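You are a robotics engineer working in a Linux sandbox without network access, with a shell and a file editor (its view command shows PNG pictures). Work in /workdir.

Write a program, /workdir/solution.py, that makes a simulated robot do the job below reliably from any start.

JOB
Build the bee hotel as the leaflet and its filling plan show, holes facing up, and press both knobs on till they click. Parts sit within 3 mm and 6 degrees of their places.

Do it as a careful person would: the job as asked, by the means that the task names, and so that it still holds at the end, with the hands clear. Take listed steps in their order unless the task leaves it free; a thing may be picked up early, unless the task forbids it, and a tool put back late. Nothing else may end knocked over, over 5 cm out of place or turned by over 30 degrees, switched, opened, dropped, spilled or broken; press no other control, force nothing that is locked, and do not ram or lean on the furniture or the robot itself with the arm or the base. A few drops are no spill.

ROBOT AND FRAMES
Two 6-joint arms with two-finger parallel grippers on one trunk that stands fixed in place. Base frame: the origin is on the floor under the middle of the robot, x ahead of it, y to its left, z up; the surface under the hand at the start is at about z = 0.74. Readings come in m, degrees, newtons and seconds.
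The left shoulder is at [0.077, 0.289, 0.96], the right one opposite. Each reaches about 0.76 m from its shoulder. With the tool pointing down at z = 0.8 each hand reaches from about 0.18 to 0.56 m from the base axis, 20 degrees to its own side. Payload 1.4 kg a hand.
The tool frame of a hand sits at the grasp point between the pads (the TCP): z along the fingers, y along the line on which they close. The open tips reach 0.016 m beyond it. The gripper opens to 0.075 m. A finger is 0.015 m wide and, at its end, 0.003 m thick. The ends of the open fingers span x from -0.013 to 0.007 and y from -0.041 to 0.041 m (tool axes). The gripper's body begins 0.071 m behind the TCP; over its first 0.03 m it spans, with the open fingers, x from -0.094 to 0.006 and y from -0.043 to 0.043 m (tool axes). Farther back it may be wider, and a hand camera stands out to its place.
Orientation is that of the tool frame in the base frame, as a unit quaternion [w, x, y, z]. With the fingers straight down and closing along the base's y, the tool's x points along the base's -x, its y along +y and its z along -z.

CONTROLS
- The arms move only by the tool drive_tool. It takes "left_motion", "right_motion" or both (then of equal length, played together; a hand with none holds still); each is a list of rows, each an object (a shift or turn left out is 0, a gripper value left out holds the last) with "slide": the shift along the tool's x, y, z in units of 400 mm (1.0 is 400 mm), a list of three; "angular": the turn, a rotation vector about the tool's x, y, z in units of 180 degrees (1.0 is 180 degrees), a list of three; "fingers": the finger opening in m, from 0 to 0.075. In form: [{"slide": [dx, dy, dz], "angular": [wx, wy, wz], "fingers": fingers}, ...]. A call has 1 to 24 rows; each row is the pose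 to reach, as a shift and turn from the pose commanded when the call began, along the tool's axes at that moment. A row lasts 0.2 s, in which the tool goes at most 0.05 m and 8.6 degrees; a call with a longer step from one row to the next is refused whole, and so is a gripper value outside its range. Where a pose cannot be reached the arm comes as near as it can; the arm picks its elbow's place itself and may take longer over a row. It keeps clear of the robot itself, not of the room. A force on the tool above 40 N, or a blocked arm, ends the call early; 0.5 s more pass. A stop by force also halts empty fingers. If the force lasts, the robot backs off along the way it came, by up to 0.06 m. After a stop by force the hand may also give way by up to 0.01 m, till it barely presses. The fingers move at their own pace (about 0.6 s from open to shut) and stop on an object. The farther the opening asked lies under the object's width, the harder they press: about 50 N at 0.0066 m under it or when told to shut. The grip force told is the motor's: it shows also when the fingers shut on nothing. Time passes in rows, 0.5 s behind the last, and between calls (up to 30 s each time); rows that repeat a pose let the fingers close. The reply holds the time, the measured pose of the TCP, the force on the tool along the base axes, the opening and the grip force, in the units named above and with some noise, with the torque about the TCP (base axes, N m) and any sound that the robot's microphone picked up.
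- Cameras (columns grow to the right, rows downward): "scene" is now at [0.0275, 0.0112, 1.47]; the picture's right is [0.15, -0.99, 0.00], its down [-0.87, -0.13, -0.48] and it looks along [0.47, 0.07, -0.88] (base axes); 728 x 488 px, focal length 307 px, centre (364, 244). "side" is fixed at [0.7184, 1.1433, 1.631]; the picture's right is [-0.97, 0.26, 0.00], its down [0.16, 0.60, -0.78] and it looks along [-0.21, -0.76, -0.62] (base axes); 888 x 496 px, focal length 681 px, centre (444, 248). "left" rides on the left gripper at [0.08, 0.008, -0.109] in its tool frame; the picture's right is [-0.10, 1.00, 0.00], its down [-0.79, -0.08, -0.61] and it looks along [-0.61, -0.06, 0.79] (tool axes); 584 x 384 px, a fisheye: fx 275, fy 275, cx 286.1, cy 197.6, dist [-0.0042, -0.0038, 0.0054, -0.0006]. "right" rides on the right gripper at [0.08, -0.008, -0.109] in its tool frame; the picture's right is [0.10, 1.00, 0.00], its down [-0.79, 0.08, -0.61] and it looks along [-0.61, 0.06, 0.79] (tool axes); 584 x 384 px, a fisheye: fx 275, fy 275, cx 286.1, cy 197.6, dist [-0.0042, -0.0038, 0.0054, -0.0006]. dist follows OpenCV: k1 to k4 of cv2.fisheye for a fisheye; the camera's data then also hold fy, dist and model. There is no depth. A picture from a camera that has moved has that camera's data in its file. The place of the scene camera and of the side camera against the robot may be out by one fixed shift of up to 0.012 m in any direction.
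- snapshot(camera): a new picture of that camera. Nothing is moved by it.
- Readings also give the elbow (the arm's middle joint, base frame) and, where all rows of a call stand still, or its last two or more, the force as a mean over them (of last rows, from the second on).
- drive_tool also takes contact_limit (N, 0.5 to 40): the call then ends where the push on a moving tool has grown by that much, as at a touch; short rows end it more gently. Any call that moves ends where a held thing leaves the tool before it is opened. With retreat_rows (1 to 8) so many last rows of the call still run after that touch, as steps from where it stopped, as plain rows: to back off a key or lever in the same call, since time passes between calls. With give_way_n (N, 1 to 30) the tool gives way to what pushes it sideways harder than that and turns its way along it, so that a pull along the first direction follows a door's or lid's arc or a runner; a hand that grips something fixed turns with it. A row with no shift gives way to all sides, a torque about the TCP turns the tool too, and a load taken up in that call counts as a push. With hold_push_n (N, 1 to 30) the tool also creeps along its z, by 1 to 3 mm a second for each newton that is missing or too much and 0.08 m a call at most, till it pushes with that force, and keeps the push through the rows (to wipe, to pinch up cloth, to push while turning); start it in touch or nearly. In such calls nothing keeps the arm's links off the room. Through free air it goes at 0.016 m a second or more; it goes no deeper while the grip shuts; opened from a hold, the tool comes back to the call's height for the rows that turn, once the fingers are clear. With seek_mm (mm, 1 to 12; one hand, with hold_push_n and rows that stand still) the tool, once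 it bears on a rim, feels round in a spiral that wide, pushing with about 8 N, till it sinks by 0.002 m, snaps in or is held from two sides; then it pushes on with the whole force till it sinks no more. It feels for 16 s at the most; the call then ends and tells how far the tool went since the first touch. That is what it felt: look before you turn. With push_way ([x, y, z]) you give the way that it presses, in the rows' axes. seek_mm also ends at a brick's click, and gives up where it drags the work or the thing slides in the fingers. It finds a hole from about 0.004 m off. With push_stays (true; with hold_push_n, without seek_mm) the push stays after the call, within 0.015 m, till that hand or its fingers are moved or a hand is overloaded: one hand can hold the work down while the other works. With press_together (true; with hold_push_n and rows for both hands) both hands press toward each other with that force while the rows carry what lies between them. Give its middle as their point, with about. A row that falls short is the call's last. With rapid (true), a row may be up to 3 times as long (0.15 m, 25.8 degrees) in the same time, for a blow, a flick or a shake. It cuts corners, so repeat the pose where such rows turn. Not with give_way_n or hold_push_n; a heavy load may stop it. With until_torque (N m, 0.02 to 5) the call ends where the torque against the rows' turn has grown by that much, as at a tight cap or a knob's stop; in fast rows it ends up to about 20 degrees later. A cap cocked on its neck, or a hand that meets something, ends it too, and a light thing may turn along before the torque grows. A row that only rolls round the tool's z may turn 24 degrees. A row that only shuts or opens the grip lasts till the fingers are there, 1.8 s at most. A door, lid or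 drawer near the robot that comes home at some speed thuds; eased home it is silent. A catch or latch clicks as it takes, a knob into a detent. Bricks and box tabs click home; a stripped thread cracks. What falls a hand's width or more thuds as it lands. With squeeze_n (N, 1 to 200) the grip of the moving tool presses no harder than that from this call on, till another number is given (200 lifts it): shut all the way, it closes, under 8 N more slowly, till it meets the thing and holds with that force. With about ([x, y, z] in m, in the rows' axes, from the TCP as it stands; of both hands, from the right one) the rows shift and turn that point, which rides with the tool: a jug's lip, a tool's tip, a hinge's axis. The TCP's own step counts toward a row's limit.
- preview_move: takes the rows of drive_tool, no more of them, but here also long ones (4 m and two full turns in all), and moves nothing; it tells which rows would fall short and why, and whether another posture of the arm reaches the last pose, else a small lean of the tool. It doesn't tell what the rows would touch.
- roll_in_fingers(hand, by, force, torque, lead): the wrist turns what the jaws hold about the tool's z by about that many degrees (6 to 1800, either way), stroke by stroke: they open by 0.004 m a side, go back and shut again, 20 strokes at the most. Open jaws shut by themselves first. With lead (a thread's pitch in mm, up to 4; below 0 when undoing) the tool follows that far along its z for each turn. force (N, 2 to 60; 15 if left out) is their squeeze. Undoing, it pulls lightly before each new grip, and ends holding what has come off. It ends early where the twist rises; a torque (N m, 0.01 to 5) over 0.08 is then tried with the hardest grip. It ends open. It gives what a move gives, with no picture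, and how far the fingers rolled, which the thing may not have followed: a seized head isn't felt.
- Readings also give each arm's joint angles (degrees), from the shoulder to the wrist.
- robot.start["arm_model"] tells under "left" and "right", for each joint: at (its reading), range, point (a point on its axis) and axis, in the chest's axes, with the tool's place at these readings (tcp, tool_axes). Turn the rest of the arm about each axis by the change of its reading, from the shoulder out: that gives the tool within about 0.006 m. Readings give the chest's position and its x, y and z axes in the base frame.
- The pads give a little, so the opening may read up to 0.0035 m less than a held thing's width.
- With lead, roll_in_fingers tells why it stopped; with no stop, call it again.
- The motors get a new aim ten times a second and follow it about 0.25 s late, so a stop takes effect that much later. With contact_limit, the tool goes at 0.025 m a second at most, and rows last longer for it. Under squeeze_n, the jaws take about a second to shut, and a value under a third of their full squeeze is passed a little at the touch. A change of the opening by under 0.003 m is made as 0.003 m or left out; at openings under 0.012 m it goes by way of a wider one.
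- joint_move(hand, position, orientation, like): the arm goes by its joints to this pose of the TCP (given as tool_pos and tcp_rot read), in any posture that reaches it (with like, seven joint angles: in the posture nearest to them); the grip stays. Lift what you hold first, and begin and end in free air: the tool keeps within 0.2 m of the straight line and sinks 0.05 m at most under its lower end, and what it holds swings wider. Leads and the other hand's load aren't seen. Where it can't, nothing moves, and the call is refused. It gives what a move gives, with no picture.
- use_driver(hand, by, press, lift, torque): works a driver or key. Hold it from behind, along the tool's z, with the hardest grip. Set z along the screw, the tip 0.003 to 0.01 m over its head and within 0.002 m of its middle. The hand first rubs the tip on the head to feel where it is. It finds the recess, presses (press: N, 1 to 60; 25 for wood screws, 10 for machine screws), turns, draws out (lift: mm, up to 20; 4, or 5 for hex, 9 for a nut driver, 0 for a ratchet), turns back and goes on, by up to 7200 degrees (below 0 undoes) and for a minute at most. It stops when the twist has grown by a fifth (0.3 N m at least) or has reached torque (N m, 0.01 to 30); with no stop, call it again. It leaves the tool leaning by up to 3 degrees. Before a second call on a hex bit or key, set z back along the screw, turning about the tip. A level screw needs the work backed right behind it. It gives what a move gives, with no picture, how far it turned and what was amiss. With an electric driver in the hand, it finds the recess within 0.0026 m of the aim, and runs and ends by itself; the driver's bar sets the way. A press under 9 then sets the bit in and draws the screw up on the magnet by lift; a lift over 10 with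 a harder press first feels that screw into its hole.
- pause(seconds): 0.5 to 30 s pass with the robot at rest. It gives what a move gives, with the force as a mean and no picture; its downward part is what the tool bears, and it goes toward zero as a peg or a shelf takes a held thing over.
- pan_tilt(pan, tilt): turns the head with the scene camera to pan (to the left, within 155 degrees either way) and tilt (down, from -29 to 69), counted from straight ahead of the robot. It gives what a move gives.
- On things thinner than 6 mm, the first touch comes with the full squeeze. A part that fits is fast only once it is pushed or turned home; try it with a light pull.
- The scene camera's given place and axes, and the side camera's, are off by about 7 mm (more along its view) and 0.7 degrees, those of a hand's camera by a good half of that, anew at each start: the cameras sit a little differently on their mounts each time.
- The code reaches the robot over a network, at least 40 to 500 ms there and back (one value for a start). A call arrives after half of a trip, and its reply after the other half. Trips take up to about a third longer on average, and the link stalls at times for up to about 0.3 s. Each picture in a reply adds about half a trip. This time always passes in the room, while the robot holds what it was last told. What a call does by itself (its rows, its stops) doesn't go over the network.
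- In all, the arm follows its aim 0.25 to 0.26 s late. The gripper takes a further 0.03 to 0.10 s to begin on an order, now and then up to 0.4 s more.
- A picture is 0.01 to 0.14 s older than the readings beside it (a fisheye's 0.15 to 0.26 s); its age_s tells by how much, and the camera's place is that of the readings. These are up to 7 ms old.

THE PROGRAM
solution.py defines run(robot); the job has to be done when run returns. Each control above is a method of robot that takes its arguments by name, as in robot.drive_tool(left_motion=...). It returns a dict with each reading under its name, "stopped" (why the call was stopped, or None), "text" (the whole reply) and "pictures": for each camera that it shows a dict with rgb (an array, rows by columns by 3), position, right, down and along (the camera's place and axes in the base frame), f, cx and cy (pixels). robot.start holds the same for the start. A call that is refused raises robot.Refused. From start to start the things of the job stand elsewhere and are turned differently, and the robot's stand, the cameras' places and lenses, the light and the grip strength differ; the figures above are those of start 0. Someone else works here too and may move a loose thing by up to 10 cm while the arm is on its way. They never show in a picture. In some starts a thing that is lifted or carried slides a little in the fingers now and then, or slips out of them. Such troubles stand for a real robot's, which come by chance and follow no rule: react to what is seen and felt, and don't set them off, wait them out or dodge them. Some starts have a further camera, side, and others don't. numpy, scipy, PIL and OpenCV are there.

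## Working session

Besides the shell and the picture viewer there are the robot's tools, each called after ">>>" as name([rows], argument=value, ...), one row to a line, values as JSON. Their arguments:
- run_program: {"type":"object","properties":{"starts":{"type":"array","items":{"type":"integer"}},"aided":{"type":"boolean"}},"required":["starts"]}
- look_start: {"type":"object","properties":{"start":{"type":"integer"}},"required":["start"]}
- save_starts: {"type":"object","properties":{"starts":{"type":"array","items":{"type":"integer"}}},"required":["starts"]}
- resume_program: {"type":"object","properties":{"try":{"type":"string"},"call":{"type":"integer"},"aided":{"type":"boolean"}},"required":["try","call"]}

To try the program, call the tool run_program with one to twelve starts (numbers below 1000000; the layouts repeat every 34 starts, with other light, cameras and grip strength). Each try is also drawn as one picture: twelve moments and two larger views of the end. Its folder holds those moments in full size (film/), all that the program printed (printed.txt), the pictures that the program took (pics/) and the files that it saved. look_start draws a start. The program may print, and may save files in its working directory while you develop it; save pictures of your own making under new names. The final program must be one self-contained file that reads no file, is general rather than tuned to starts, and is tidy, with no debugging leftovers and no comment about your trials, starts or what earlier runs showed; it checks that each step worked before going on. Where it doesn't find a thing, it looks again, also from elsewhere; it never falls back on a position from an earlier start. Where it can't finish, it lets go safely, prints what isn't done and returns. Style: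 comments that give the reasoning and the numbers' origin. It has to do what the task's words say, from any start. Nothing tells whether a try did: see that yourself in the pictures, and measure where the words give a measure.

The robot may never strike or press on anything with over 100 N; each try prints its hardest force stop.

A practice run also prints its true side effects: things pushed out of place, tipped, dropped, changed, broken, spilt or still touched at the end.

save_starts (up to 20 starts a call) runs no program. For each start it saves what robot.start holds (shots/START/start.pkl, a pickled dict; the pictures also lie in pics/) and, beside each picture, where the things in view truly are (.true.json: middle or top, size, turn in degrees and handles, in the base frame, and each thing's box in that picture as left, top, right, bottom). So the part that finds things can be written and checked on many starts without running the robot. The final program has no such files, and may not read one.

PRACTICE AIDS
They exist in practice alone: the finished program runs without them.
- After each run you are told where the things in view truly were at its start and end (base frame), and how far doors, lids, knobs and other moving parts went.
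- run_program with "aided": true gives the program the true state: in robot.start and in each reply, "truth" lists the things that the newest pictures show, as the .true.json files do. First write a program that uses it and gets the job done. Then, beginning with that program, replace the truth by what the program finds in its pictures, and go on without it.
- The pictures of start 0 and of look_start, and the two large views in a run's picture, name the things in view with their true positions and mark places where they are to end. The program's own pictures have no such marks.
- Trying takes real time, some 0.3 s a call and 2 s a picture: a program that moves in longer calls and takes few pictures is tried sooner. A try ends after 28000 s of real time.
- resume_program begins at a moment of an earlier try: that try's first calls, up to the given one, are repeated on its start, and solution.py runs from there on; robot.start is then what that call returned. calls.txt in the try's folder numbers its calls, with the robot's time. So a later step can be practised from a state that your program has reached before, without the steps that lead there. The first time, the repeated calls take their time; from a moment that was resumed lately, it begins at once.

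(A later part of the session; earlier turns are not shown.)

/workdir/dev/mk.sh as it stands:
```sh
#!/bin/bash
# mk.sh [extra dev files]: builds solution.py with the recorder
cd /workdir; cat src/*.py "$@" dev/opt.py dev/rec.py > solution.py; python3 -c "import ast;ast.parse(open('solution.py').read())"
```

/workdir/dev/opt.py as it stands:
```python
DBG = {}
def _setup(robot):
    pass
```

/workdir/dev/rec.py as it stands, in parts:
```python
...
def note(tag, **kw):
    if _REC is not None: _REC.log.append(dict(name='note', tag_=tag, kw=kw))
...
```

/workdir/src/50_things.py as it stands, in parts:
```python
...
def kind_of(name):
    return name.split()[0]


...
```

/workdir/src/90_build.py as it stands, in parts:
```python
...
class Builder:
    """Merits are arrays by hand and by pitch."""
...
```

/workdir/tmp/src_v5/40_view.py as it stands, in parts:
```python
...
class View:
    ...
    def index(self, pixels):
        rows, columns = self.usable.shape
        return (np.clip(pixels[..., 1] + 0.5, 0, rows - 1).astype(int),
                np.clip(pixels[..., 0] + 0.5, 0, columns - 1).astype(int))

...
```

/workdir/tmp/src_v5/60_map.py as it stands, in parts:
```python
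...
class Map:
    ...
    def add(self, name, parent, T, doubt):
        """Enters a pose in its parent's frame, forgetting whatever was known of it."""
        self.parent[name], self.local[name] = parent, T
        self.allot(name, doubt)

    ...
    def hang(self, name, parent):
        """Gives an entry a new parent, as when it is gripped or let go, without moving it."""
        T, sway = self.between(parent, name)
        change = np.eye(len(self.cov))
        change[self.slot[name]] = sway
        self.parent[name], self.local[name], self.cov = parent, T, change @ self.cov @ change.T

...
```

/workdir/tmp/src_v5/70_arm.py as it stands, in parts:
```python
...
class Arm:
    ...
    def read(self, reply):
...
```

```bash
cd /workdir; cat src/00_head.py src/50_things.py src/70_arm.py src/86_insert.py
```

```text
"""Builds the bee hotel."""

import collections
import contextlib
import functools
import itertools

import cv2
import numpy as np
from scipy.spatial import ConvexHull
from scipy.spatial.transform import Rotation

DEG = np.pi / 180
MM = 0.001


# ---------------------------------------------------------------------------------------------
# The kit, measured from pictures of it.  Each thing's origin is in the middle of its underside.
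# The house's x points to its roof; a board's or the guard's x runs along it.
# ---------------------------------------------------------------------------------------------

TABLE = 0.74
FLOOR, RIM, POST_TOP, KNOB_SEAT, PEG_TOP = np.array([8, 68, 105, 117.7, 128.7]) * MM      # above the table
CELL_PITCH, PEG_OUT = 58 * MM, 106 * MM


def kind_of(name):
    return name.split()[0]


def house_shape():
    solids = [box(-95, 95, -95, 95, 0, 8, "wood"), box(-95, -81, -95, 95, 0, 68, "wood"),
              box(81, 95, -95, 95, 0, 68, "wood"), prism([(95, -97), (154, 0), (95, 97)], 0, 64.3, "gable")]
    dome = np.linspace(0.1, 1.5, 8)
    peg = [(4, z) for z in np.linspace(105, 126, 6)] + list(zip(2 + 2 * np.cos(dome), 126.7 + 2 * np.sin(dome)))
    for s in (1, -1):
        # A side wall is its outer skin and the three lands between the grooves.
        solids += [box(-95, 95, s * 86.7, s * 95, 0, 68, "wood"), box(-11, 11, s * 95, s * 117, 0, 104.5, "wood")]
        solids += [box(a, b, s * 81, s * 95, 0, 68, "wood") for a, b in ((-95, -35.8), (-22.2, 22.2), (35.8, 95))]
        solids += [prism([(153.8, s * -0.4), (86.9, s * 109.3), (94.2, s * 113.8), (163.7, s * -0.4)], 0, 79.5, "roof"),
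                   cylinder(4, 104.5, 128.7, "peg", (0, s * 106))]
    slot = [(107, -2.8, 64.3), (137, -2.8, 64.3), (137, 2.8, 64.3), (107, 2.8, 64.3)]
    return Shape(solids, [line(slot[i - 1], slot[i]) for i in range(4)], [((0, s * 106), peg) for s in (1, -1)])


def board_shape(half, back, notched, stuff):
    """A divider: its unbroken back lies at the height back, its notches open at the height notched."""
    return Shape([box(-half, half, -6, 6, back, 30, stuff)]
                 + [box(a, b, -6, 6, 30, notched, stuff) for a, b in ((-half, -36.2), (-21.8, 21.8), (36.2, half))])


RACK_SLOTS = {"long 1": -64.5, "long 2": -21.5, "short 1": 21.5, "short 2": 64.5}
IN_RACK = {name: pose([0, y * MM, 6 * MM]) for name, y in RACK_SLOTS.items()}


def rack_shape():
    ends = np.r_[-85, (np.array([*RACK_SLOTS.values()])[:, None] + [-7.3, 7.3]).ravel(), 85]
    return Shape([box(-60, 60, -85, 85, 0, 6, "rack")]
                 + [box(s * 42, s * 58, a, b, 6, 23, "rack") for s in (1, -1) for a, b in ends.reshape(-1, 2)])


def square_filling(holes):
    return Shape([box(-22, 22, -22, 22, 0.5, 85, "filling")], [ring(r, 85, at) for r, at in holes])


def round_filling(radius, marks):
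    return Shape([cylinder(21, 0, 85, "filling")], marks, [((0, 0), [(radius, z) for z in np.linspace(0, 85, 20)])])


def knob_shape():
    dome = np.linspace(0, np.pi / 2, 24)
    profile = [(12.1, z) for z in np.linspace(0, 11, 5)] + list(zip(1.6 + 10.6 * np.cos(dome), 13 + 10 * np.sin(dome)))
    # The rim counts twice, since the dome is lost in the fingers' shade.
    marks = [ring(12, 0, face=-1, rim=True), ring(5.2, 0, face=-1)] * 2
    return Shape([cylinder(10, 0, 18, "knob")], marks, [((0, 0), profile)], sheer=[cylinder(12, 0, 22.5, "knob")])


def guard_shape():
    return Shape([box(-118, 118, -11, 11, 1.5, 12.7, "guard"), box(-34, 34, -7.1, 7.1, 12.7, 28, "guard")],
                 [ring(4.5, 12.7, (s * 106, 0)) for s in (1, -1) for _ in range(3)],
                 sheer=[box(-89, 89, -89, 89, 0, 2, "mesh", sharp=False)])


def card_shape(half):
    """A sheet 297 mm high that leans back by 30 degrees on its stand."""
    face, corners = (-0.87, 0, 0.5), [(0, -half, 0), (0, half, 0), (148, half, 257), (148, -half, 257)]
    return Shape([Solid(corners + [(150, -half, 0), (150, half, 0)], "card", sharp=False)],
                 [line(corners[i - 1], corners[i], face)[::3] for i in range(4)])


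SHAPES = {
    "house": house_shape(), "rack": rack_shape(), "guard": guard_shape(), "knob": knob_shape(),
    "long": board_shape(86, 0, 60, "pale"), "short": board_shape(80, 60, 0, "dark"),
    "block": square_filling([(3.5 if i * j else 2.5, (13 * i, 13 * j)) for i in (-1, 0, 1) for j in (-1, 0, 1)]),
    "clay": square_filling([(4.5, (9.6 * i, 9.6 * j)) for i in (-1, 1) for j in (-1, 1)]),
    "log": round_filling(22.2, [ring(22.2, 0, face=-1, rim=True), ring(19.7, 85), ring(3.5, 85)]),
    "reeds": round_filling(21.6, [ring(21.1, 0, face=-1, rim=True), ring(20, 85, rim=True), ring(2.4, 85)]
                           + [ring(21.7, z, face=0) for z in (18, 23, 62, 67)]),
    "leaflet": card_shape(210), "plan": card_shape(110),
    "robot": Shape([box(-70, 156, -425, 425, 810, 865, "deck", sharp=False)],
                   sheer=[box(0, 1000, -900, 900, 700, 740, "table", sharp=False)]),
}
# The room that the arms keep free round the deck and round their own feet, by preview_move, and
# 3 mm more, since the commands run that far ahead of the hand.
KEPT_CLEAR = Shape([box(-70, 164, -425, 425, 810, 865, "deck", sharp=False)]
                   + [cylinder(76, 865, 1100, "foot", (60, 300 * s)) for s in (1, -1)])

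# The hands' cameras on their mounts, as the task gives them; the true mounts are measured.
MOUNT = {hand: camera_pose({"position": [0.08, 0.008 * s, -0.11], "right": [-0.097 * s, 0.995, 0],
                            "down": [-0.787, -0.077 * s, -0.612], "along": [-0.609, -0.06 * s, 0.791]})
         for hand, s in SIDE.items()}


@functools.lru_cache(None)
def gripper_shape(opening):
    """In the tool's frame: the gripper, and the outlines that its camera sees of the fingers."""
    solids, marks = [box(-100, 8, -48, 48, -130, -67, "hand", sharp=False)], []
    for s in (1, -1):
        def finger(*points):                    # given as x, the distance out from the pad, and z
            return [(x, s * (opening / 2 / MM + out), z) for x, out, z in points]
        solids += [Solid(finger((7, 0, 16), (7, 2.3, 16), (-3, 0, 16), (-3, 2.3, 16), (7, 0, -14), (7, 7.6, -14),
                                (-29, 0, -14), (-29, 7.6, -14)), "hand", sharp=False),
                   Solid(finger((7, 0, -14), (7, 7.6, -14), (-29, 0, -14), (-29, 7.6, -14), (7, 4, -62), (7, 28, -62),
                                (-72, 4, -62), (-72, 22, -62)), "hand", sharp=False)]
        for outline in (finger((7, 2.35, 15), (7, 5.1, 0), (7, 7.6, -14), (7.1, 14.2, -30), (7.1, 20.5, -45)),
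                        finger((-4.9, 0, 12), (-18.9, 0.2, -2.5), (-46, 2.1, -32.5)),
                        finger((5.2, 0.6, 16), (5.2, 1, 16), (5.2, 1.3, 16), (5.2, 1.6, 16))):
            marks += [line(a, b, (1, 0, -1)) for a, b in zip(outline, outline[1:])]
    return Shape(solids), Shape([box(0, 1, 0, 1, -999, -998, "hand", sharp=False)], marks)


# ---------------------------------------------------------------------------------------------
# Driving an arm.  Its joints are springs with friction, so each is told to go as much farther as
# friction and load will hold it back.  Moves are planned in the joints and end slowly, since a
# joint that arrives fast coasts on by a few millimetres.
# ---------------------------------------------------------------------------------------------

STIFFNESS = np.array([80, 80, 80, 10, 10, 10])              # N m per radian, from pressing on the table
# From the lag of the readings behind the commands.  The second and third rows are for each metre
# of lever that the hand has on the joint.
FRICTION = np.array([0.25, 0.05, 0.38, 0.46, 0.42, 0.32]) * DEG
LOADED_FRICTION = np.array([0, 1.94, 0, 1.02, 0, 0]) * DEG
SAG = np.array([0, 0.52, 0, 0.88, 0, 0]) * DEG
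BACKLASH = np.array([0.14, 0, 0, 0, 0, 0]) * DEG            # gravity keeps the other gears seated
ROW_SHIFT, ROW_TURN = 0.036, 6 * DEG                        # short of a row's limits, to leave room for the lead
FAST, STEADY, SLOW, CREEP = 1.0, 0.45, 0.1, 0.05            # top speeds, in such rows


class Setback(Exception):
    """A step did not work out; the robot gets clear, looks afresh and goes on from what it sees."""


def strides(hand, way):
    """The length of each step of a way in the joints, in full rows."""
    tools = forward(hand, way)
    turns = Rotation.from_matrix(tools[1:, :3, :3] @ np.swapaxes(tools[:-1, :3, :3], 1, 2)).magnitude()
    turns = np.maximum(turns, abs(np.diff(way, axis=0)).max(1))
    shifts = np.linalg.norm(np.diff(tools[:, :3, 3], axis=0), axis=1)
    return np.maximum(shifts / ROW_SHIFT, turns / ROW_TURN) + 1e-6


def paced(length, top):
    """Fractions of a way (its length in full rows) after each row: gentle off, gentler in."""
    count = 2
    while True:
        k = np.minimum(np.arange(count), 20)
        steps = np.minimum(top, np.minimum(0.08 * 1.8 ** k, 0.02 * 1.55 ** k[::-1]))
        if steps.sum() >= length:
            return np.cumsum(steps) / steps.sum()
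        count += 1


class Arm:
    def __init__(self, robot, hand, world):
        self.robot, self.hand, self.world = robot, hand, world
        self.motors, self.seat, self.sounds = None, np.zeros(6), ""
        self.read(robot.start)
        self.aim, self.goal = self.motors, self.angles      # what the robot was told; where that should lead
        self.lean = np.zeros(6)                             # the way each joint last slid, from -1 to 1
        self.trim = np.zeros(6)                             # what the lead proved to lack in this posture
        self.weight, self.push = 0.0, 0.0                   # newtons borne, and pressed down with
        self.opening = min(self.width, 0.075)

    def read(self, reply):
        w, x, y, z = reply[self.hand + "_tcp_rot"]
        motors = inverse(self.hand, pose(reply[self.hand + "_tool_pos"], Rotation.from_quat([x, y, z, w]).as_matrix()))
        if self.motors is not None:
            self.seat = np.clip(self.seat + motors - self.motors, -BACKLASH, BACKLASH)
        self.motors, self.angles, self.reply = motors, motors - self.seat, reply
        self.width = reply[self.hand + "_width"]
        self.sounds += str(reply.get("heard") or "")
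        self.world.arm_moved(self.hand, self.angles)

    @property
    def tool(self):
        return self.world.pose(self.hand)

    def angles_for(self, T):
        """The readings at which the tool truly is at T, or as near as the joints' ranges allow."""
        return np.clip(inverse(self.hand, T, 11 * DEG) - self.world.zero[self.hand], Q_LOW - DEG, Q_HIGH + DEG)

    def lead(self, q, push):
        """How far ahead the joints are aimed: against friction, and to bear the load or to press."""
        lever = levers(self.hand, q, forward(self.hand, q)[:3, 3])[2]
        friction = FRICTION + BACKLASH + LOADED_FRICTION * abs(lever)
        return friction * self.lean + (SAG + (self.weight - push) / STIFFNESS) * lever + self.trim

    def follow(self, way, top=FAST, opening=None, touching=False):
        """Goes through the angles in way: from the reading, or, when touching, from the last goal."""
        if not touching:
            self.trim = np.zeros(6)
        way = np.vstack([self.goal if touching else self.angles, way])
        lengths = np.r_[0, np.cumsum(strides(self.hand, way))]
        marks = paced(lengths[-1], top) * lengths[-1]
        aims, self.goal = [self.aim], way[0]
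        for q in np.transpose([np.interp(marks, lengths, joint) for joint in way.T]):
            self.lean = np.clip(self.lean + (q - self.goal) / (0.05 * DEG), -1, 1)
            aim, self.goal = q + self.lead(q, self.push), q
            # Where a joint turns back its lead changes sides, and the row may grow too long.
            rows = 1 + int(strides(self.hand, np.array([aims[-1], aim]))[0] / 1.3)
            aims.extend(np.linspace(aims[-1], aim, rows + 1)[1:])
        self.send(aims[1:], opening)

    def press(self, push):
        """Changes the downward push by two newtons a row, and holds it for a moment."""
        pushes = np.linspace(self.push, push, 2 + int(abs(push - self.push) / 2))[1:]
        self.push = push
        self.send([self.goal + self.lead(self.goal, push) for push in (*pushes, push, push)])

    def send(self, aims, opening=None):
        self.opening = self.opening if opening is None else opening
        for first in range(0, len(aims), 24):
            some = aims[first:first + 24]
            steps = [motion_of(T) for T in inv(forward(self.hand, self.aim)) @ forward(self.hand, np.array(some))]
            rows = [{"slide": (step[:3] / 0.4).tolist(), "angular": (step[3:] / np.pi).tolist(),
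                     "fingers": float(self.opening)} for step in steps]
            try:
                self.read(self.robot.drive_tool(**{self.hand + "_motion": rows}))
                trouble = self.reply["stopped"] or ("out of reach" if "out of reach" in self.reply["text"] else "")
            except self.robot.Refused as refusal:
                trouble = str(refusal)
            self.aim = some[-1]
            if trouble:
                note("SHORT", text=trouble[:90] + str(self.reply.get(self.hand + " hand fell short", "")), _text=self.reply["text"])  #dbg
                self.aim, self.goal, self.lean, self.push = self.motors, self.angles, np.zeros(6), 0.0
                if not self.reply["stopped"]:               # a stop makes the reading the command by itself
                    self.synchronise()
                raise Setback(f"the {self.hand} arm's move was cut short ({trouble.split(';')[0]})")

    def grip(self, opening):
        self.send([self.aim] * 3, opening)

    def synchronise(self):
        """Rows count from the last command, which only a move by the joints sets outright."""
        T = forward(self.hand, self.aim)
        x, y, z, w = Rotation.from_matrix(T[:3, :3]).as_quat().tolist()
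        with contextlib.suppress(self.robot.Refused):       # the aim is then off by the lead, till next time
            self.read(self.robot.joint_move(hand=self.hand, position=T[:3, 3].tolist(), orientation=[w, x, y, z],
                                            like=self.reply[self.hand + "_joint angles"]))


# ---------------------------------------------------------------------------------------------
# Putting a part in.  The gaps, 0.7 to 1.2 mm a side, are no wider than the arm's errors, so a
# part goes in leaning: its lowest corner dips well inside the opening, is swept into the
# opening's corner, and the part is stood up as it sinks.  The arm's springs take up the rest.
# ---------------------------------------------------------------------------------------------

# For each kind: the leading corner, and keys of the way in.  A key is the corner's shift from its
# place (x, y, and z from where it meets the rim; mm), the lean toward x and y, and the yaw.
# The sweeps overshoot by 4 to 6 mm, which presses with about 1 N; the house slides at 3 N.
STRAIGHT_IN = (0, 0), [(0, 0, 5, 0, 0, 0), (0, 0, -5, 0, 0, 0)]
CORNER_FIRST = [(-3.7, -3.7, 5, 7, 7, 0), (-3.7, -3.7, -5, 7, 7, 0), (4, 4, -8, 7, 7, 0), (3, 3, -13, 4, 4, 0),
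                (1, 1, -20, 0, 0, 0)]
ENTRIES = {
    # One end finds its groove; the other is lowered over the middle of its own, and swung home.
    "long": ((86, 6), [(-3.8, -3.3, 5, 4.5, 22, 0), (-3.8, -3.3, -3.5, 4.5, 22, 0), (2, -1.5, -4.5, 4.5, 22, 0),
                       (3, 7, -7, 4.5, 22, 0.8), (7, 7, -8, 4.5, 22, 1.6), (7, 6, -8, -0.3, 22, 1.6),
                       (7, 7, -9, -0.6, 22, -0.7), (4, 5, -13, 0, 10, -0.2), (0, 0, -20, 0, 0, 0)]),
    # One end slides down the wall, which leads the notches over the long dividers one by one.
    "short": ((80, 0), [(-3, 0, 5, 5, 0, 0), (-3, 0, -3, 5, 0, 0), (5, 0, -5, 5, 0, 0), (4, 0, -18, 5, 0, 0),
                        (1, 0, -22, 0, 0, 0)]),
    "block": ((22, 22), CORNER_FIRST), "clay": ((22, 22), CORNER_FIRST),
    "log": ((15.6, 15.6), CORNER_FIRST), "reeds": ((15.2, 15.2), CORNER_FIRST),
    "guard": STRAIGHT_IN, "knob": STRAIGHT_IN,              # the pegs' rounded tops lead them
}
PRESSES = (4, 8, 12, 15, 19, 24, 30)                        # newtons; push fits take up to 30


class Seat:
    """A place for a part: a level frame on a holder (None is the table), how far over that the part
    first meets anything, and how it is to lie there."""

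    def __init__(self, kind, T, entry=0.0, holder="house", lie=np.eye(4)):
        self.kind, self.pose, self.entry, self.holder, self.lie, self.filled = kind, T, entry, holder, lie, False

    def margins(self, hand, name, grips, width):
        place = hand.world.pose(self.holder) @ self.pose @ self.lie
        return hand.rate(name, place, grips, width, LEAVE_GAP, self.entry + 8 * MM)


class Insertion:
    """Brings the part in a hand's fingers into a seat and lets it go there."""

    def __init__(self, hand, seat):
        self.hand, self.seat, self.part = hand, seat, hand.part
        self.eyes, self.world = hand.eyes, hand.world
        self.corner, self.keys = ENTRIES[seat.kind] if seat.holder else STRAIGHT_IN
        self.spin, self.sides, self.key = np.eye(4), (1, 1), np.zeros(6)

    def place(self):
        return self.world.pose(self.seat.holder) @ self.seat.pose

    def grip(self):
        return inv(self.world.local[self.part])

    def tools(self, keys):
        """Tool poses for keys, mirrored so that the corner on the chosen sides leads."""
        sx, sy = self.sides
        keys = np.asarray(keys, float) * [sx, sy, 1, sx, sy, sx * sy]
        corner = np.r_[np.multiply(self.corner, self.sides), 0] * MM
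        x, y, yaw = np.moveaxis(keys[..., 3:] * DEG, -1, 0)
        part = pose(corner + keys[..., :3] * MM + UP * self.seat.entry, turn(2, yaw) @ turn(1, x) @ turn(0, -y))
        return self.place() @ part @ pose(-corner) @ self.spin @ self.grip()

    def room(self, sides):
        self.sides, bodies = sides, self.eyes.bodies([self.part])
        tools = self.tools(self.keys)
        return min(self.hand.joint_room(tools).min(), self.hand.free_room(tools, self.hand.width, bodies).min())

    def height(self):
        """Of the part over the rim, in millimetres."""
        note("at", part=self.part, off=off(inv(self.place()) @ self.world.pose(self.part) @ inv(self.spin)), force=self.hand.reply[self.hand.hand + "_wrist_force"])  #dbg
        return ((self.world.pose(self.part) @ inv(self.spin))[2, 3] - self.place()[2, 3] - self.seat.entry) / MM

    def look(self):
        """Measures the part in the fingers and the house in one picture.  False if the house has moved."""
        view = self.eyes.picture(self.hand.hand)
        self.hand.measure_held(view)
        if self.seat.holder and self.hand.has_slid():
            raise Setback(f"{self.part} has slid in the fingers")
        if not self.seat.holder or self.eyes.measure(view, "house", on_table("house", 8, 4)):
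            return True
        self.eyes.find(view, Colours(view, self.world.pose(view.camera)), "house", ["house"])
        return False

    def lead_through(self, keys, top):
        keys = np.vstack([self.key, keys])
        steps = np.vstack([np.linspace(a, b, 6)[1:] for a, b in zip(keys, keys[1:])])
        self.hand.follow(self.hand.angles_for(self.tools(steps)), top, touching=True)
        self.key = keys[-1]

    def hover(self, attempt):
        """Goes to the first key.  Each attempt leads with another corner, as far as there is room."""
        turns = symmetries(self.part)
        margins = self.seat.margins(self.hand, self.part, turns @ self.grip(), self.hand.gripped_width)
        if margins.max() < -2 and self.seat.holder:
            raise Setback(f"this grip on {self.part} does not suit its place")
        self.spin = self.seat.lie @ turns[margins.argmax()]
        seated = self.place() @ self.spin @ self.grip()
        self.hand.travel(self.hand.angles_for(way_up(seated, self.place()[2, 3])[-1]))
        if not self.look():
            return False
        rooms = {sides: self.room(sides) for sides in itertools.product((1, -1), repeat=2)}
        fitting = [sides for sides in sorted(rooms, key=rooms.get, reverse=True)
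                   if rooms[sides] >= min(3, max(rooms.values()))]
        self.sides, self.key = fitting[attempt % len(fitting)], np.array(self.keys[0])
        note("hover", sides=self.sides, room=rooms[self.sides])  #dbg
        self.hand.glide(shifted(self.tools(self.key), 10 * MM * UP), STEADY)
        if not self.look():
            return False
        # What the arm lacks after this slow descent it would also lack in the next.
        self.hand.glide(self.tools(self.key), SLOW)
        self.hand.trim = self.hand.goal - self.hand.angles
        note("trim", trim=self.hand.trim / DEG * 10)  #dbg
        return True

    def jiggle(self, height, radius):
        """Two circles with a little twist, leaning on whatever is in the way with under 2 N."""
        note("wiggle")  #dbg
        angle = np.linspace(0, 4 * np.pi, 17)
        size = radius * np.minimum(1, np.minimum(angle, angle[::-1]))
        self.lead_through(np.c_[size * np.cos(angle), size * np.sin(angle), np.full(17, height - 4.5),
                                np.zeros((17, 2)), 0.2 * size * np.sin(1.5 * angle)], SLOW)

    def enter(self):
        """True once the part is down; a knob need only be over its peg, since it is pressed later."""
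        floor = -self.seat.entry / MM
        down = -2.5 if self.seat.kind == "knob" else floor + 2.5
        self.height()  #dbg
        self.lead_through(self.keys[1:], CREEP)
        radii = [4.5, 7]
        while (height := self.height()) > down and self.seat.holder:
            if height < self.key[2] + 3:                    # it has followed so far
                self.lead_through([[0, 0, max(height - 20, floor - 4), 0, 0, 0]], SLOW)
            elif height < min(floor + 7, -12):              # nothing is there to stop it but the floor
                break
            elif radii:
                self.jiggle(height, radii.pop(0))
            else:
                return False
        return True

    def press_home(self):
        """Presses harder and harder till the click is heard."""
        self.hand.sounds = ""
        try:
            self.lead_through([[0, 0, -self.seat.entry / MM, 0, 0, 0]], CREEP)
            for push in PRESSES:
                if "snap" not in self.hand.sounds:
                    self.hand.press(push)
                    self.height()  #dbg
            self.hand.press(0)
        except Setback:                                     # a hard push may end as "blocked"
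            if not self.hand.check_grip():
                raise
        return "snap" in self.hand.sounds

    def release(self):
        """Lets go, and checks from above that the part sits within the task's 3 mm and 6 degrees."""
        seat, seated = self.seat, self.seat.pose @ self.spin
        self.hand.let_go(seat.holder, seated, spread(1, 1) if seat.holder else on_table(self.part, 2, 2, seated))
        view = self.eyes.picture(self.hand.hand)
        if seat.holder:
            self.eyes.measure(view, "house", on_table("house", 8, 4))
        if self.eyes.measure(view, self.part, spread((2, 2, 10), 3)):
            self.eyes.before = None
        error = motion_of(inv(seated) @ self.world.local[self.part])
        note("placed", part=self.part, off=off(motion(error)))  #dbg
        return np.linalg.norm(error[:3]) < 3.5 * MM and np.linalg.norm(error[3:]) < 6 * DEG

    def carry_out(self):
        for attempt in range(4):
            entered = self.hover(attempt) and self.enter()
            self.world.loosen("house", spread((1, 1, 0), (0, 0, 0.5)))
            if entered:
                break
            note("retry")  #dbg
            self.hand.rise()
        else:
            raise Setback(f"{self.part} does not go in")
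        clicked = self.seat.kind != "knob" or not self.seat.holder or self.press_home()
        self.seat.filled = self.release() and clicked
        if self.seat.holder and not self.seat.filled:
            self.world.hang(self.part, None)                # it counts as loose, and is taken up again
            raise Setback(f"{self.part} is not seated")
```

```bash
cd /workdir; cat >> dev/x_drop.py <<'E'
# gives a part up after some turns, so that the try goes on to further drops
MOST_SETBACKS = 200
_given_up, _turns = set(), collections.Counter()
_old_advance, _old_choose, _old_look = Builder.advance, Builder.choose, Builder.look_for
def _advance(self, seats):
    for p in sorted(self.eyes.once_lost - _given_up):
        if not (p in self.eyes.known and self.world.parent[p] == "house"):
            _turns[p] += 1
            if _turns[p] > 9:
                note("GIVEUP", part=p); _given_up.add(p)
                for seat in seats:
                    if seat.kind == kind_of(p): seat.filled = True; return
    _turns["all"] += 1
    if _turns["all"] > 75:
        for seat in seats: seat.filled = True
        return
    _old_advance(self, seats)
def _choose(self, seats):
    saved = dict(self.world.parent)
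    for p in _given_up: 
        if p in self.eyes.known and not self.world.parent[p] == "house": self.world.hang(p, "house")
    return _old_choose(self, seats)
def _look(self, names): return _old_look(self, [n for n in names if n not in _given_up])
Builder.advance, Builder.choose, Builder.look_for = _advance, _choose, _look
E
cat dev/drops.py; cat src/60_map.py | sed -n 1,95p; dev/mk.sh dev/x_drop.py
```

```text
# drops.py RUN START [maxlines] [skip]: compact trace from each loss of a part till it is seated, with the truth
import sys,pickle,glob,numpy as np
def kindof(n): return [k for a,k in (('log','log'),('drill','block'),('clay','clay'),('reed','reeds'),('guard','guard'),('long','long'),('short','short'),('knob','knob')) if a in n][0]
def trace(n,s):
    L=pickle.load(open(glob.glob(f'/workdir/runs/{n:03d}_start{s}')[0]+'/log.pkl','rb'));out=[];part=None;pic=0;tr=[];held=None;last=None;line='';call=0
    for e in L[1:]:
        if e['name']!='note': call+=1
        if e['name']=='snapshot' and 'rep' in e:
            pic+=1;tr=e['rep'].get('truth',[]);cam=e['kw']['camera'];continue
        if e['name']!='note': continue
        k=e['kw'];t=e['tag_']
        if t=='grip': held=k['part']
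        if t=='DROP' or t=='SETBACK' and 'left the tool' in k['text']:
            part=held;last=None;out.append(line);line=f'== {s} c{call} {part} {k.get("mode","slip")}:'
        if not part: continue
        if t=='fit' and k['name']==part: line+=f" p{k['pic']}{k['_cam'][0]}:{k['match']:.2f}"+'*'*k['lw']
        if t=='state' and part in k['_w']['local']: st=k
        if t=='fallen' and k['part']==part:
            same=[x for x in tr if kindof(x['name'])==part.split()[0]]
            x=min(same,key=lambda x:np.linalg.norm(np.array(x['centre'])*1e3-k['at'])) if same else None
            line+=f" F{'f' if k['flat'] else 'x'}{k['merit']:.0f} t{np.degrees(np.arccos(np.clip(k['z'][2],-1,1))):.0f}"
            if x: line+=f" e{np.linalg.norm(np.array(x['centre'])*1e3-k['at']):.0f}"+(f" (T z{x['centre'][2]*1e3-740:.0f} t{x.get('tilt',0)})" if x!=last else '');last=x
        if t=='ends': line+=f" E{k['facing']:.0f}/{k['ratio']:.0f}"
        if t=='choose': line+=f" [{k['part'][:2]}{k['part'][-1]} h{k['hand']} {k['pitch']:.0f}°/{k['n']} {k['take']:.0f},{k['leave']:.0f} {'H' if isinstance(k['to'],str) else 'lie%.0f'%k['lie']}]"
        if t=='grip': line+=f" G{k['width']:.0f}"
        if t=='SETBACK' and 'purpose' not in k['text']: line+=' !'+k['text'].replace(part,'').replace("the right arm's move was cut short",'R').replace("the left arm's move was cut short",'L').replace('stopped in row','row').strip()[:22]+';'
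        if t=='placed': line+=' placed'
        if t=='choose' and k['part']!=part and 'H]' in line and ' placed' in line[line.rindex('H] ') if 'H] ' in line else 0:]: part=None
    return out[1:]+[line]
if __name__=='__main__':
    n=int(sys.argv[1]);w=int(sys.argv[3]) if len(sys.argv)>3 else 330
    for s in eval(sys.argv[2]):
        for l in trace(n,s): print(l[:w])
# ---------------------------------------------------------------------------------------------
# The map: where the arms, the cameras and the things truly are.  Every picture ties a camera to
# a thing, so one Kalman filter over all of them both finds the things and calibrates the arms.
# ---------------------------------------------------------------------------------------------

# The joints' zeros are off anew at each start: most at the wrist, which gives the task's
# "2 to 6 degrees" at the fingertips.
ZERO_DOUBT = np.array([0.8, 0.8, 0.8, 1.8, 1.8, 1.8]) * DEG


class Map:
    """A tree of poses.  Its roots are the base frame (None) and the two hands."""

    def __init__(self):
        self.parent, self.local, self.slot = {}, {}, {}
        self.cov = np.zeros((0, 0))
        self.angles, self.zero = {}, {}
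        for hand in SIDE:
            self.angles[hand], self.zero[hand] = np.zeros(6), np.zeros(6)
            self.allot(hand, np.diag(ZERO_DOUBT ** 2))

    def allot(self, name, doubt):
        if name not in self.slot:
            self.slot[name] = slice(len(self.cov), len(self.cov) + 6)
            self.cov = np.pad(self.cov, (0, 6))
        slot = self.slot[name]
        self.cov[slot] = self.cov[:, slot] = 0
        self.cov[slot, slot] = doubt

    def add(self, name, parent, T, doubt):
        """Enters a pose in its parent's frame, forgetting whatever was known of it."""
        self.parent[name], self.local[name] = parent, T
        self.allot(name, doubt)

    def loosen(self, name, doubt):
        self.cov[self.slot[name], self.slot[name]] += doubt

    def arm_moved(self, hand, angles):
        """The gears' play takes a new seat whenever a joint stirs, and flex grows with the way."""
        way = abs(angles - self.angles[hand])
        self.loosen(hand, np.diag((0.08 * DEG) ** 2 * (np.minimum(way / (0.5 * DEG), 1) + way / (25 * DEG))))
        self.angles[hand] = angles

    def pose(self, name):
        if name is None:
            return np.eye(4)
        if name in SIDE:
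            return forward(name, self.angles[name] + self.zero[name])
        return self.pose(self.parent[name]) @ self.local[name]

    def sway(self, name):
        """How the errors of all entries move this one, in the base frame."""
        sway = np.zeros((6, len(self.cov)))
        while name is not None and name not in SIDE:
            sway[:, self.slot[name]] = adjoint(self.pose(name))
            name = self.parent[name]
        if name is not None:
            sway[:, self.slot[name]] = joint_motions(name, self.angles[name] + self.zero[name])
        return sway

    def between(self, origin, name):
        """A pose as seen from the origin, and how the errors move it along its own axes."""
        T = self.pose(name)
        return inv(self.pose(origin)) @ T, adjoint(inv(T)) @ (self.sway(name) - self.sway(origin))

    def expect(self, origin, name):
        T, sway = self.between(origin, name)
        return T, sway @ self.cov @ sway.T

    def expect_at(self, origin, T):
        """The same for a pose that is given in the base frame."""
        sway = adjoint(inv(T)) @ self.sway(origin)
        return inv(self.pose(origin)) @ T, sway @ self.cov @ sway.T

    def hang(self, name, parent):
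        """Gives an entry a new parent, as when it is gripped or let go, without moving it."""
        T, sway = self.between(parent, name)
        change = np.eye(len(self.cov))
        change[self.slot[name]] = sway
        self.parent[name], self.local[name], self.cov = parent, T, change @ self.cov @ change.T

    def learn(self, origin, name, T, weight, pull=np.zeros(6)):
        """Takes in a measure of a pose, as normal equations (weight, pull) about T."""
        expected, sway = self.between(origin, name)
        gain = self.cov @ sway.T @ np.linalg.inv(np.eye(6) + weight @ sway @ self.cov @ sway.T)
        step = gain @ (weight @ motion_of(inv(expected) @ T) + pull)
        self.cov = self.cov - gain @ weight @ sway @ self.cov
        self.cov = (self.cov + self.cov.T) / 2
        for entry, slot in self.slot.items():
            if entry in SIDE:
                self.zero[entry] = self.zero[entry] + step[slot]
            else:
                self.local[entry] = self.local[entry] @ motion(step[slot])
```

```bash
cd /workdir; python3 - <<'E'
s=open('dev/x_drop.py').read()
a=s.index("def _choose"); b=s.index("def _look(")
s=s[:a]+'''def _choose(self, seats):
    saved = self.eyes.known
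    self.eyes.known = [n for n in saved if n not in _given_up]
    try: return _old_choose(self, seats)
    finally: self.eyes.known = saved
'''+s[b:]
open('dev/x_drop.py','w').write(s)
E
dev/mk.sh dev/x_drop.py
```

```text
(no output)
```

>>> run_program(starts=[0,1,2,3,4,5,6,7,8,9,10,11], aided=true)

```text
start 0: the program ran to its end; ended at 1514 s after 555 calls; force stops 0; side effects: none; picture: runs/023_start0/film.png
truly, at the start (base frame, m): long divider middle [0.337, -0.184, 0.776], turned -97.0 degrees; short divider middle [0.422, -0.195, 0.776], turned -97.0 degrees; long divider middle [0.379, -0.19, 0.776], turned -97.0 degrees; short divider middle [0.465, -0.201, 0.776], turned -97.0 degrees; drilled block middle [0.592, -0.358, 0.782], turned 135.0 degrees; clay block middle [0.533, 0.27, 0.782], turned -15.0 degrees; drilled block middle [0.298, -0.368, 0.782], turned 44.0 degrees; reed bundle middle [0.487, -0.397, 0.782], turned 177.0 degrees; drilled log middle [0.267, -0.095, 0.783], turned 101.0 degrees; reed bundle middle [0.54, -0.222, 0.782], turned -109.0 degrees; drilled log middle [0.392, 0.527, 0.783], turned 60.0 degrees; reed bundle middle [0.271, 0.012, 0.782], turned -3.0 degrees; drilled block middle [0.554, 0.378, 0.782], turned 103.0 degrees; bird guard middle [0.372, 0.339, 0.754], turned -94.0 degrees; red knob middle [0.472, 0.537, 0.751], turned 63.0 degrees; red knob middle [0.244, 0.335, 0.751], turned 92.0 degrees
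truly, at the end (base frame, m): long divider middle [0.439, 0.049, 0.778], turned -90.0 degrees; short divider middle [0.41, 0.078, 0.778], turned 179.0 degrees; long divider middle [0.381, 0.05, 0.778], turned -90.0 degrees; short divider middle [0.411, 0.02, 0.778], turned -180.0 degrees; drilled block middle [0.592, -0.358, 0.782], turned 135.0 degrees; clay block middle [0.351, 0.048, 0.79], turned 0.0 degrees; drilled block middle [0.25, -0.286, 0.762], turned 28.0 degrees; reed bundle middle [0.487, -0.397, 0.782], turned 177.0 degrees; drilled log middle [0.243, -0.122, 0.762], turned 135.0 degrees; reed bundle middle [0.54, -0.222, 0.782], turned -109.0 degrees; drilled log middle [0.392, 0.527, 0.783], turned 60.0 degrees; reed bundle middle [0.271, 0.012, 0.782], turned -3.0 degrees; drilled block middle [0.554, 0.378, 0.782], turned 103.0 degrees; bird guard middle [0.372, 0.339, 0.754], turned -94.0 degrees; red knob middle [0.472, 0.537, 0.751], turned 63.0 degrees; red knob middle [0.244, 0.335, 0.751], turned 92.0 degrees
ay and drilled blocks: the right arm's move was cut short (out of reach)
clay and drilled blocks: the right arm's move was cut short (out of reach)
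clay and drilled blocks: the right arm's move was cut short (out of reach)
clay and drilled blocks: the right arm's move was cut short (out of reach)
clay and drilled blocks: the right arm's move was cut short (out of reach)
clay and drilled blocks: the right arm's move was cut short (out of reach)
clay and drilled blocks: the right arm's move was cut short (out of reach)
clay and drilled blocks: the right arm's move was cut short (out of reach)
clay and drilled blocks: the right arm's move was cut short (out of reach)
clay and drilled blocks: the right arm's move was cut short (out of reach)
clay and drilled blocks: the right arm's move was cut short (out of reach)
clay and drilled blocks: the right arm's move was cut short (out of reach)
clay and drilled blocks: the right arm's move was cut short (out of reach)
clay and drilled blocks: the right arm's move was cut short (out of reach)
clay and drilled blocks: the right arm's move was cut short (out of reach)
clay and drilled blocks: the right arm's move was cut short (out of reach)
clay and drilled blocks: the right arm's move was cut short (out of reach)
clay and drilled blocks: the right arm's move was cut short (out of reach)
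clay and drilled blocks: the right arm's move was cut short (out of reach)
clay and drilled blocks: the right arm's move was cut short (out of reach)
clay and drilled blocks: the right arm's move was cut short (out of reach)
clay and drilled blocks: the right arm's move was cut short (out of reach)
clay and drilled blocks: the right arm's move was cut short (out of reach)
clay and drilled blocks: the right arm's move was cut short (out of reach)
clay and drilled blocks: the right arm's move was cut short (out of reach)
clay and drilled blocks: the right arm's move was cut short (out of reach)
clay and drilled blocks: the right arm's move was cut short (out of reach)
clay and drilled blocks: the right arm's move was cut short (out of reach)
clay and drilled blocks: the right arm's move was cut short (out of reach)
clay and drilled blocks: the right arm's move was cut short (out of reach)
clay and drilled blocks: the right arm's move was cut short (out of reach)
clay and drilled blocks: the right arm's move was cut short (out of reach)
the right arm's move was cut short (out of reach)
The bee hotel is built and both knobs have clicked.

start 1: the program ran to its end; ended at 2644 s after 804 calls; force stops 0; side effects: none; picture: runs/023_start1/film.png
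truly, at the start (base frame, m): long divider middle [0.269, -0.308, 0.776], turned -91.0 degrees; short divider middle [0.355, -0.309, 0.776], turned -91.0 degrees; long divider middle [0.312, -0.309, 0.776], turned -91.0 degrees; short divider middle [0.398, -0.31, 0.776], turned -91.0 degrees; drilled block middle [0.459, -0.395, 0.782], turned -94.0 degrees; clay block middle [0.528, 0.144, 0.782], turned -167.0 degrees; drilled block middle [0.284, -0.454, 0.782], turned 148.0 degrees; reed bundle middle [0.379, -0.441, 0.782], turned 81.0 degrees; drilled log middle [0.531, -0.228, 0.783], turned 73.0 degrees; reed bundle middle [0.527, -0.432, 0.782], turned 102.0 degrees; drilled log middle [0.563, 0.343, 0.783], turned -137.0 degrees; reed bundle middle [0.516, -0.302, 0.782], turned -76.0 degrees; drilled block middle [0.38, 0.48, 0.782], turned -143.0 degrees; bird guard middle [0.369, 0.217, 0.754], turned -90.0 degrees; red knob middle [0.51, 0.27, 0.751], turned 100.0 degrees; red knob middle [0.271, 0.4, 0.751], turned 170.0 degrees
truly, at the end (base frame, m): long divider middle [0.439, -0.05, 0.778], turned 90.0 degrees; short divider middle [0.411, -0.021, 0.778], turned -1.0 degrees; long divider middle [0.381, -0.05, 0.778], turned 90.0 degrees; short divider middle [0.41, -0.079, 0.778], turned 179.0 degrees; drilled block middle [0.476, -0.252, 0.762], turned 8.0 degrees; clay block middle [0.353, -0.048, 0.79], turned 90.0 degrees; drilled block middle [0.468, -0.109, 0.79], turned 180.0 degrees; reed bundle middle [0.379, -0.441, 0.782], turned 81.0 degrees; drilled log middle [0.409, -0.049, 0.79], turned 38.0 degrees; reed bundle middle [0.203, -0.022, 0.762], turned -180.0 degrees; drilled log middle [0.467, 0.006, 0.791], turned -168.0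 degrees; reed bundle middle [0.467, -0.05, 0.79], turned -121.0 degrees; drilled block middle [0.352, 0.008, 0.79], turned 89.0 degrees; bird guard middle [0.368, 0.217, 0.754], turned -89.0 degrees; red knob middle [0.51, 0.27, 0.751], turned 100.0 degrees; red knob middle [0.271, 0.4, 0.751], turned 170.0 degrees
pped on purpose block 3
clay and drilled blocks: there is no room to take block 3
clay and drilled blocks: there is no room to take block 3
clay and drilled blocks: there is no room to take block 3
reed bundles: dropped on purpose reeds 3
reed bundles: there is no room to take reeds 2
reed bundles: there is no room to take reeds 1
reed bundles: there is no room to take reeds 1
reed bundles: there is no room to take reeds 1
reed bundles: there is no room to take reeds 2
reed bundles: there is no room to take reeds 2
reed bundles: there is no room to take reeds 1
reed bundles: there is no room to take reeds 2
reed bundles: there is no room to take reeds 2
reed bundles: there is no room to take reeds 1
reed bundles: there is no room to take reeds 2
reed bundles: there is no room to take reeds 2
reed bundles: there is no room to take reeds 2
reed bundles: there is no room to take reeds 2
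reed bundles: there is no room to take reeds 1
reed bundles: there is no room to take reeds 1
reed bundles: there is no room to take reeds 1
reed bundles: there is no room to take reeds 1
reed bundles: there is no room to take reeds 2
reed bundles: there is no room to take reeds 1
reed bundles: there is no room to take reeds 2
reed bundles: there is no room to take reeds 2
reed bundles: there is no room to take reeds 1
reed bundles: there is no room to take reeds 2
reed bundles: there is no room to take reeds 2
reed bundles: there is no room to take reeds 1
reed bundles: there is no room to take reeds 1
reed bundles: there is no room to take reeds 2
reed bundles: there is no room to take reeds 2
reed bundles: there is no room to take reeds 2
reed bundles: there is no room to take reeds 2
reed bundles: there is no room to take reeds 1
reed bundles: there is no room to take reeds 1
reed bundles: there is no room to take reeds 1
reed bundles: there is no room to take reeds 1
reed bundles: there is no room to take reeds 2
reed bundles: there is no room to take reeds 1
reed bundles: there is no room to take reeds 2
reed bundles: there is no room to take reeds 2
reed bundles: there is no room to take reeds 1
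reed bundles: there is no room to take reeds 2
reed bundles: there is no room to take reeds 2
reed bundles: there is no room to take reeds 1
reed bundles: there is no room to take reeds 1
reed bundles: there is no room to take reeds 2
reed bundles: there is no room to take reeds 2
reed bundles: there is no room to take reeds 2
The bee hotel is built and both knobs have clicked.

start 2: the program ran to its end; ended at 2368 s after 750 calls; force stops 0; side effects: none; picture: runs/023_start2/film.png
truly, at the start (base frame, m): long divider middle [0.204, -0.471, 0.776], turned -90.0 degrees; short divider middle [0.29, -0.471, 0.776], turned -90.0 degrees; long divider middle [0.247, -0.471, 0.776], turned -90.0 degrees; short divider middle [0.333, -0.471, 0.776], turned -90.0 degrees; drilled block middle [0.411, -0.562, 0.782], turned -5.0 degrees; clay block middle [0.442, 0.013, 0.782], turned 5.0 degrees; drilled block middle [0.38, -0.625, 0.782], turned -89.0 degrees; reed bundle middle [0.484, -0.536, 0.782], turned -163.0 degrees; drilled log middle [0.431, -0.316, 0.783], turned -82.0 degrees; reed bundle middle [0.465, -0.409, 0.782], turned 145.0 degrees; drilled log middle [0.353, 0.299, 0.783], turned 34.0 degrees; reed bundle middle [0.527, -0.319, 0.782], turned -144.0 degrees; drilled block middle [0.551, 0.186, 0.782], turned -174.0 degrees; bird guard middle [0.284, 0.128, 0.754], turned -90.0 degrees; red knob middle [0.582, 0.257, 0.751], turned 141.0 degrees; red knob middle [0.223, 0.368, 0.751], turned 53.0 degrees
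truly, at the end (base frame, m): long divider middle [0.388, -0.15, 0.778], turned 90.0 degrees; short divider middle [0.36, -0.121, 0.778], turned 0.0 degrees; long divider middle [0.331, -0.149, 0.778], turned 90.0 degrees; short divider middle [0.36, -0.179, 0.778], turned 0.0 degrees; drilled block middle [0.418, -0.209, 0.79], turned 90.0 degrees; clay block middle [0.303, -0.15, 0.79], turned 0.0 degrees; drilled block middle [0.302, -0.209, 0.79], turned 89.0 degrees; reed bundle middle [0.36, -0.209, 0.79], turned 28.0 degrees; drilled log middle [0.359, -0.149, 0.79], turned -147.0 degrees; reed bundle middle [0.419, -0.151, 0.79], turned 139.0 degrees; drilled log middle [0.418, -0.091, 0.791], turned -97.0 degrees; reed bundle middle [0.523, -0.194, 0.762], turned -31.0 degrees; drilled block middle [0.303, -0.091, 0.79], turned 90.0 degrees; bird guard middle [0.359, -0.151, 0.859], turned -90.0 degrees; red knob middle [0.36, -0.044, 0.869], turned 72.0 degrees; red knob middle [0.36, -0.256, 0.869], turned 52.0 degrees
clay and drilled blocks: dropped on purpose block 1
clay and drilled blocks: dropped on purpose block 2
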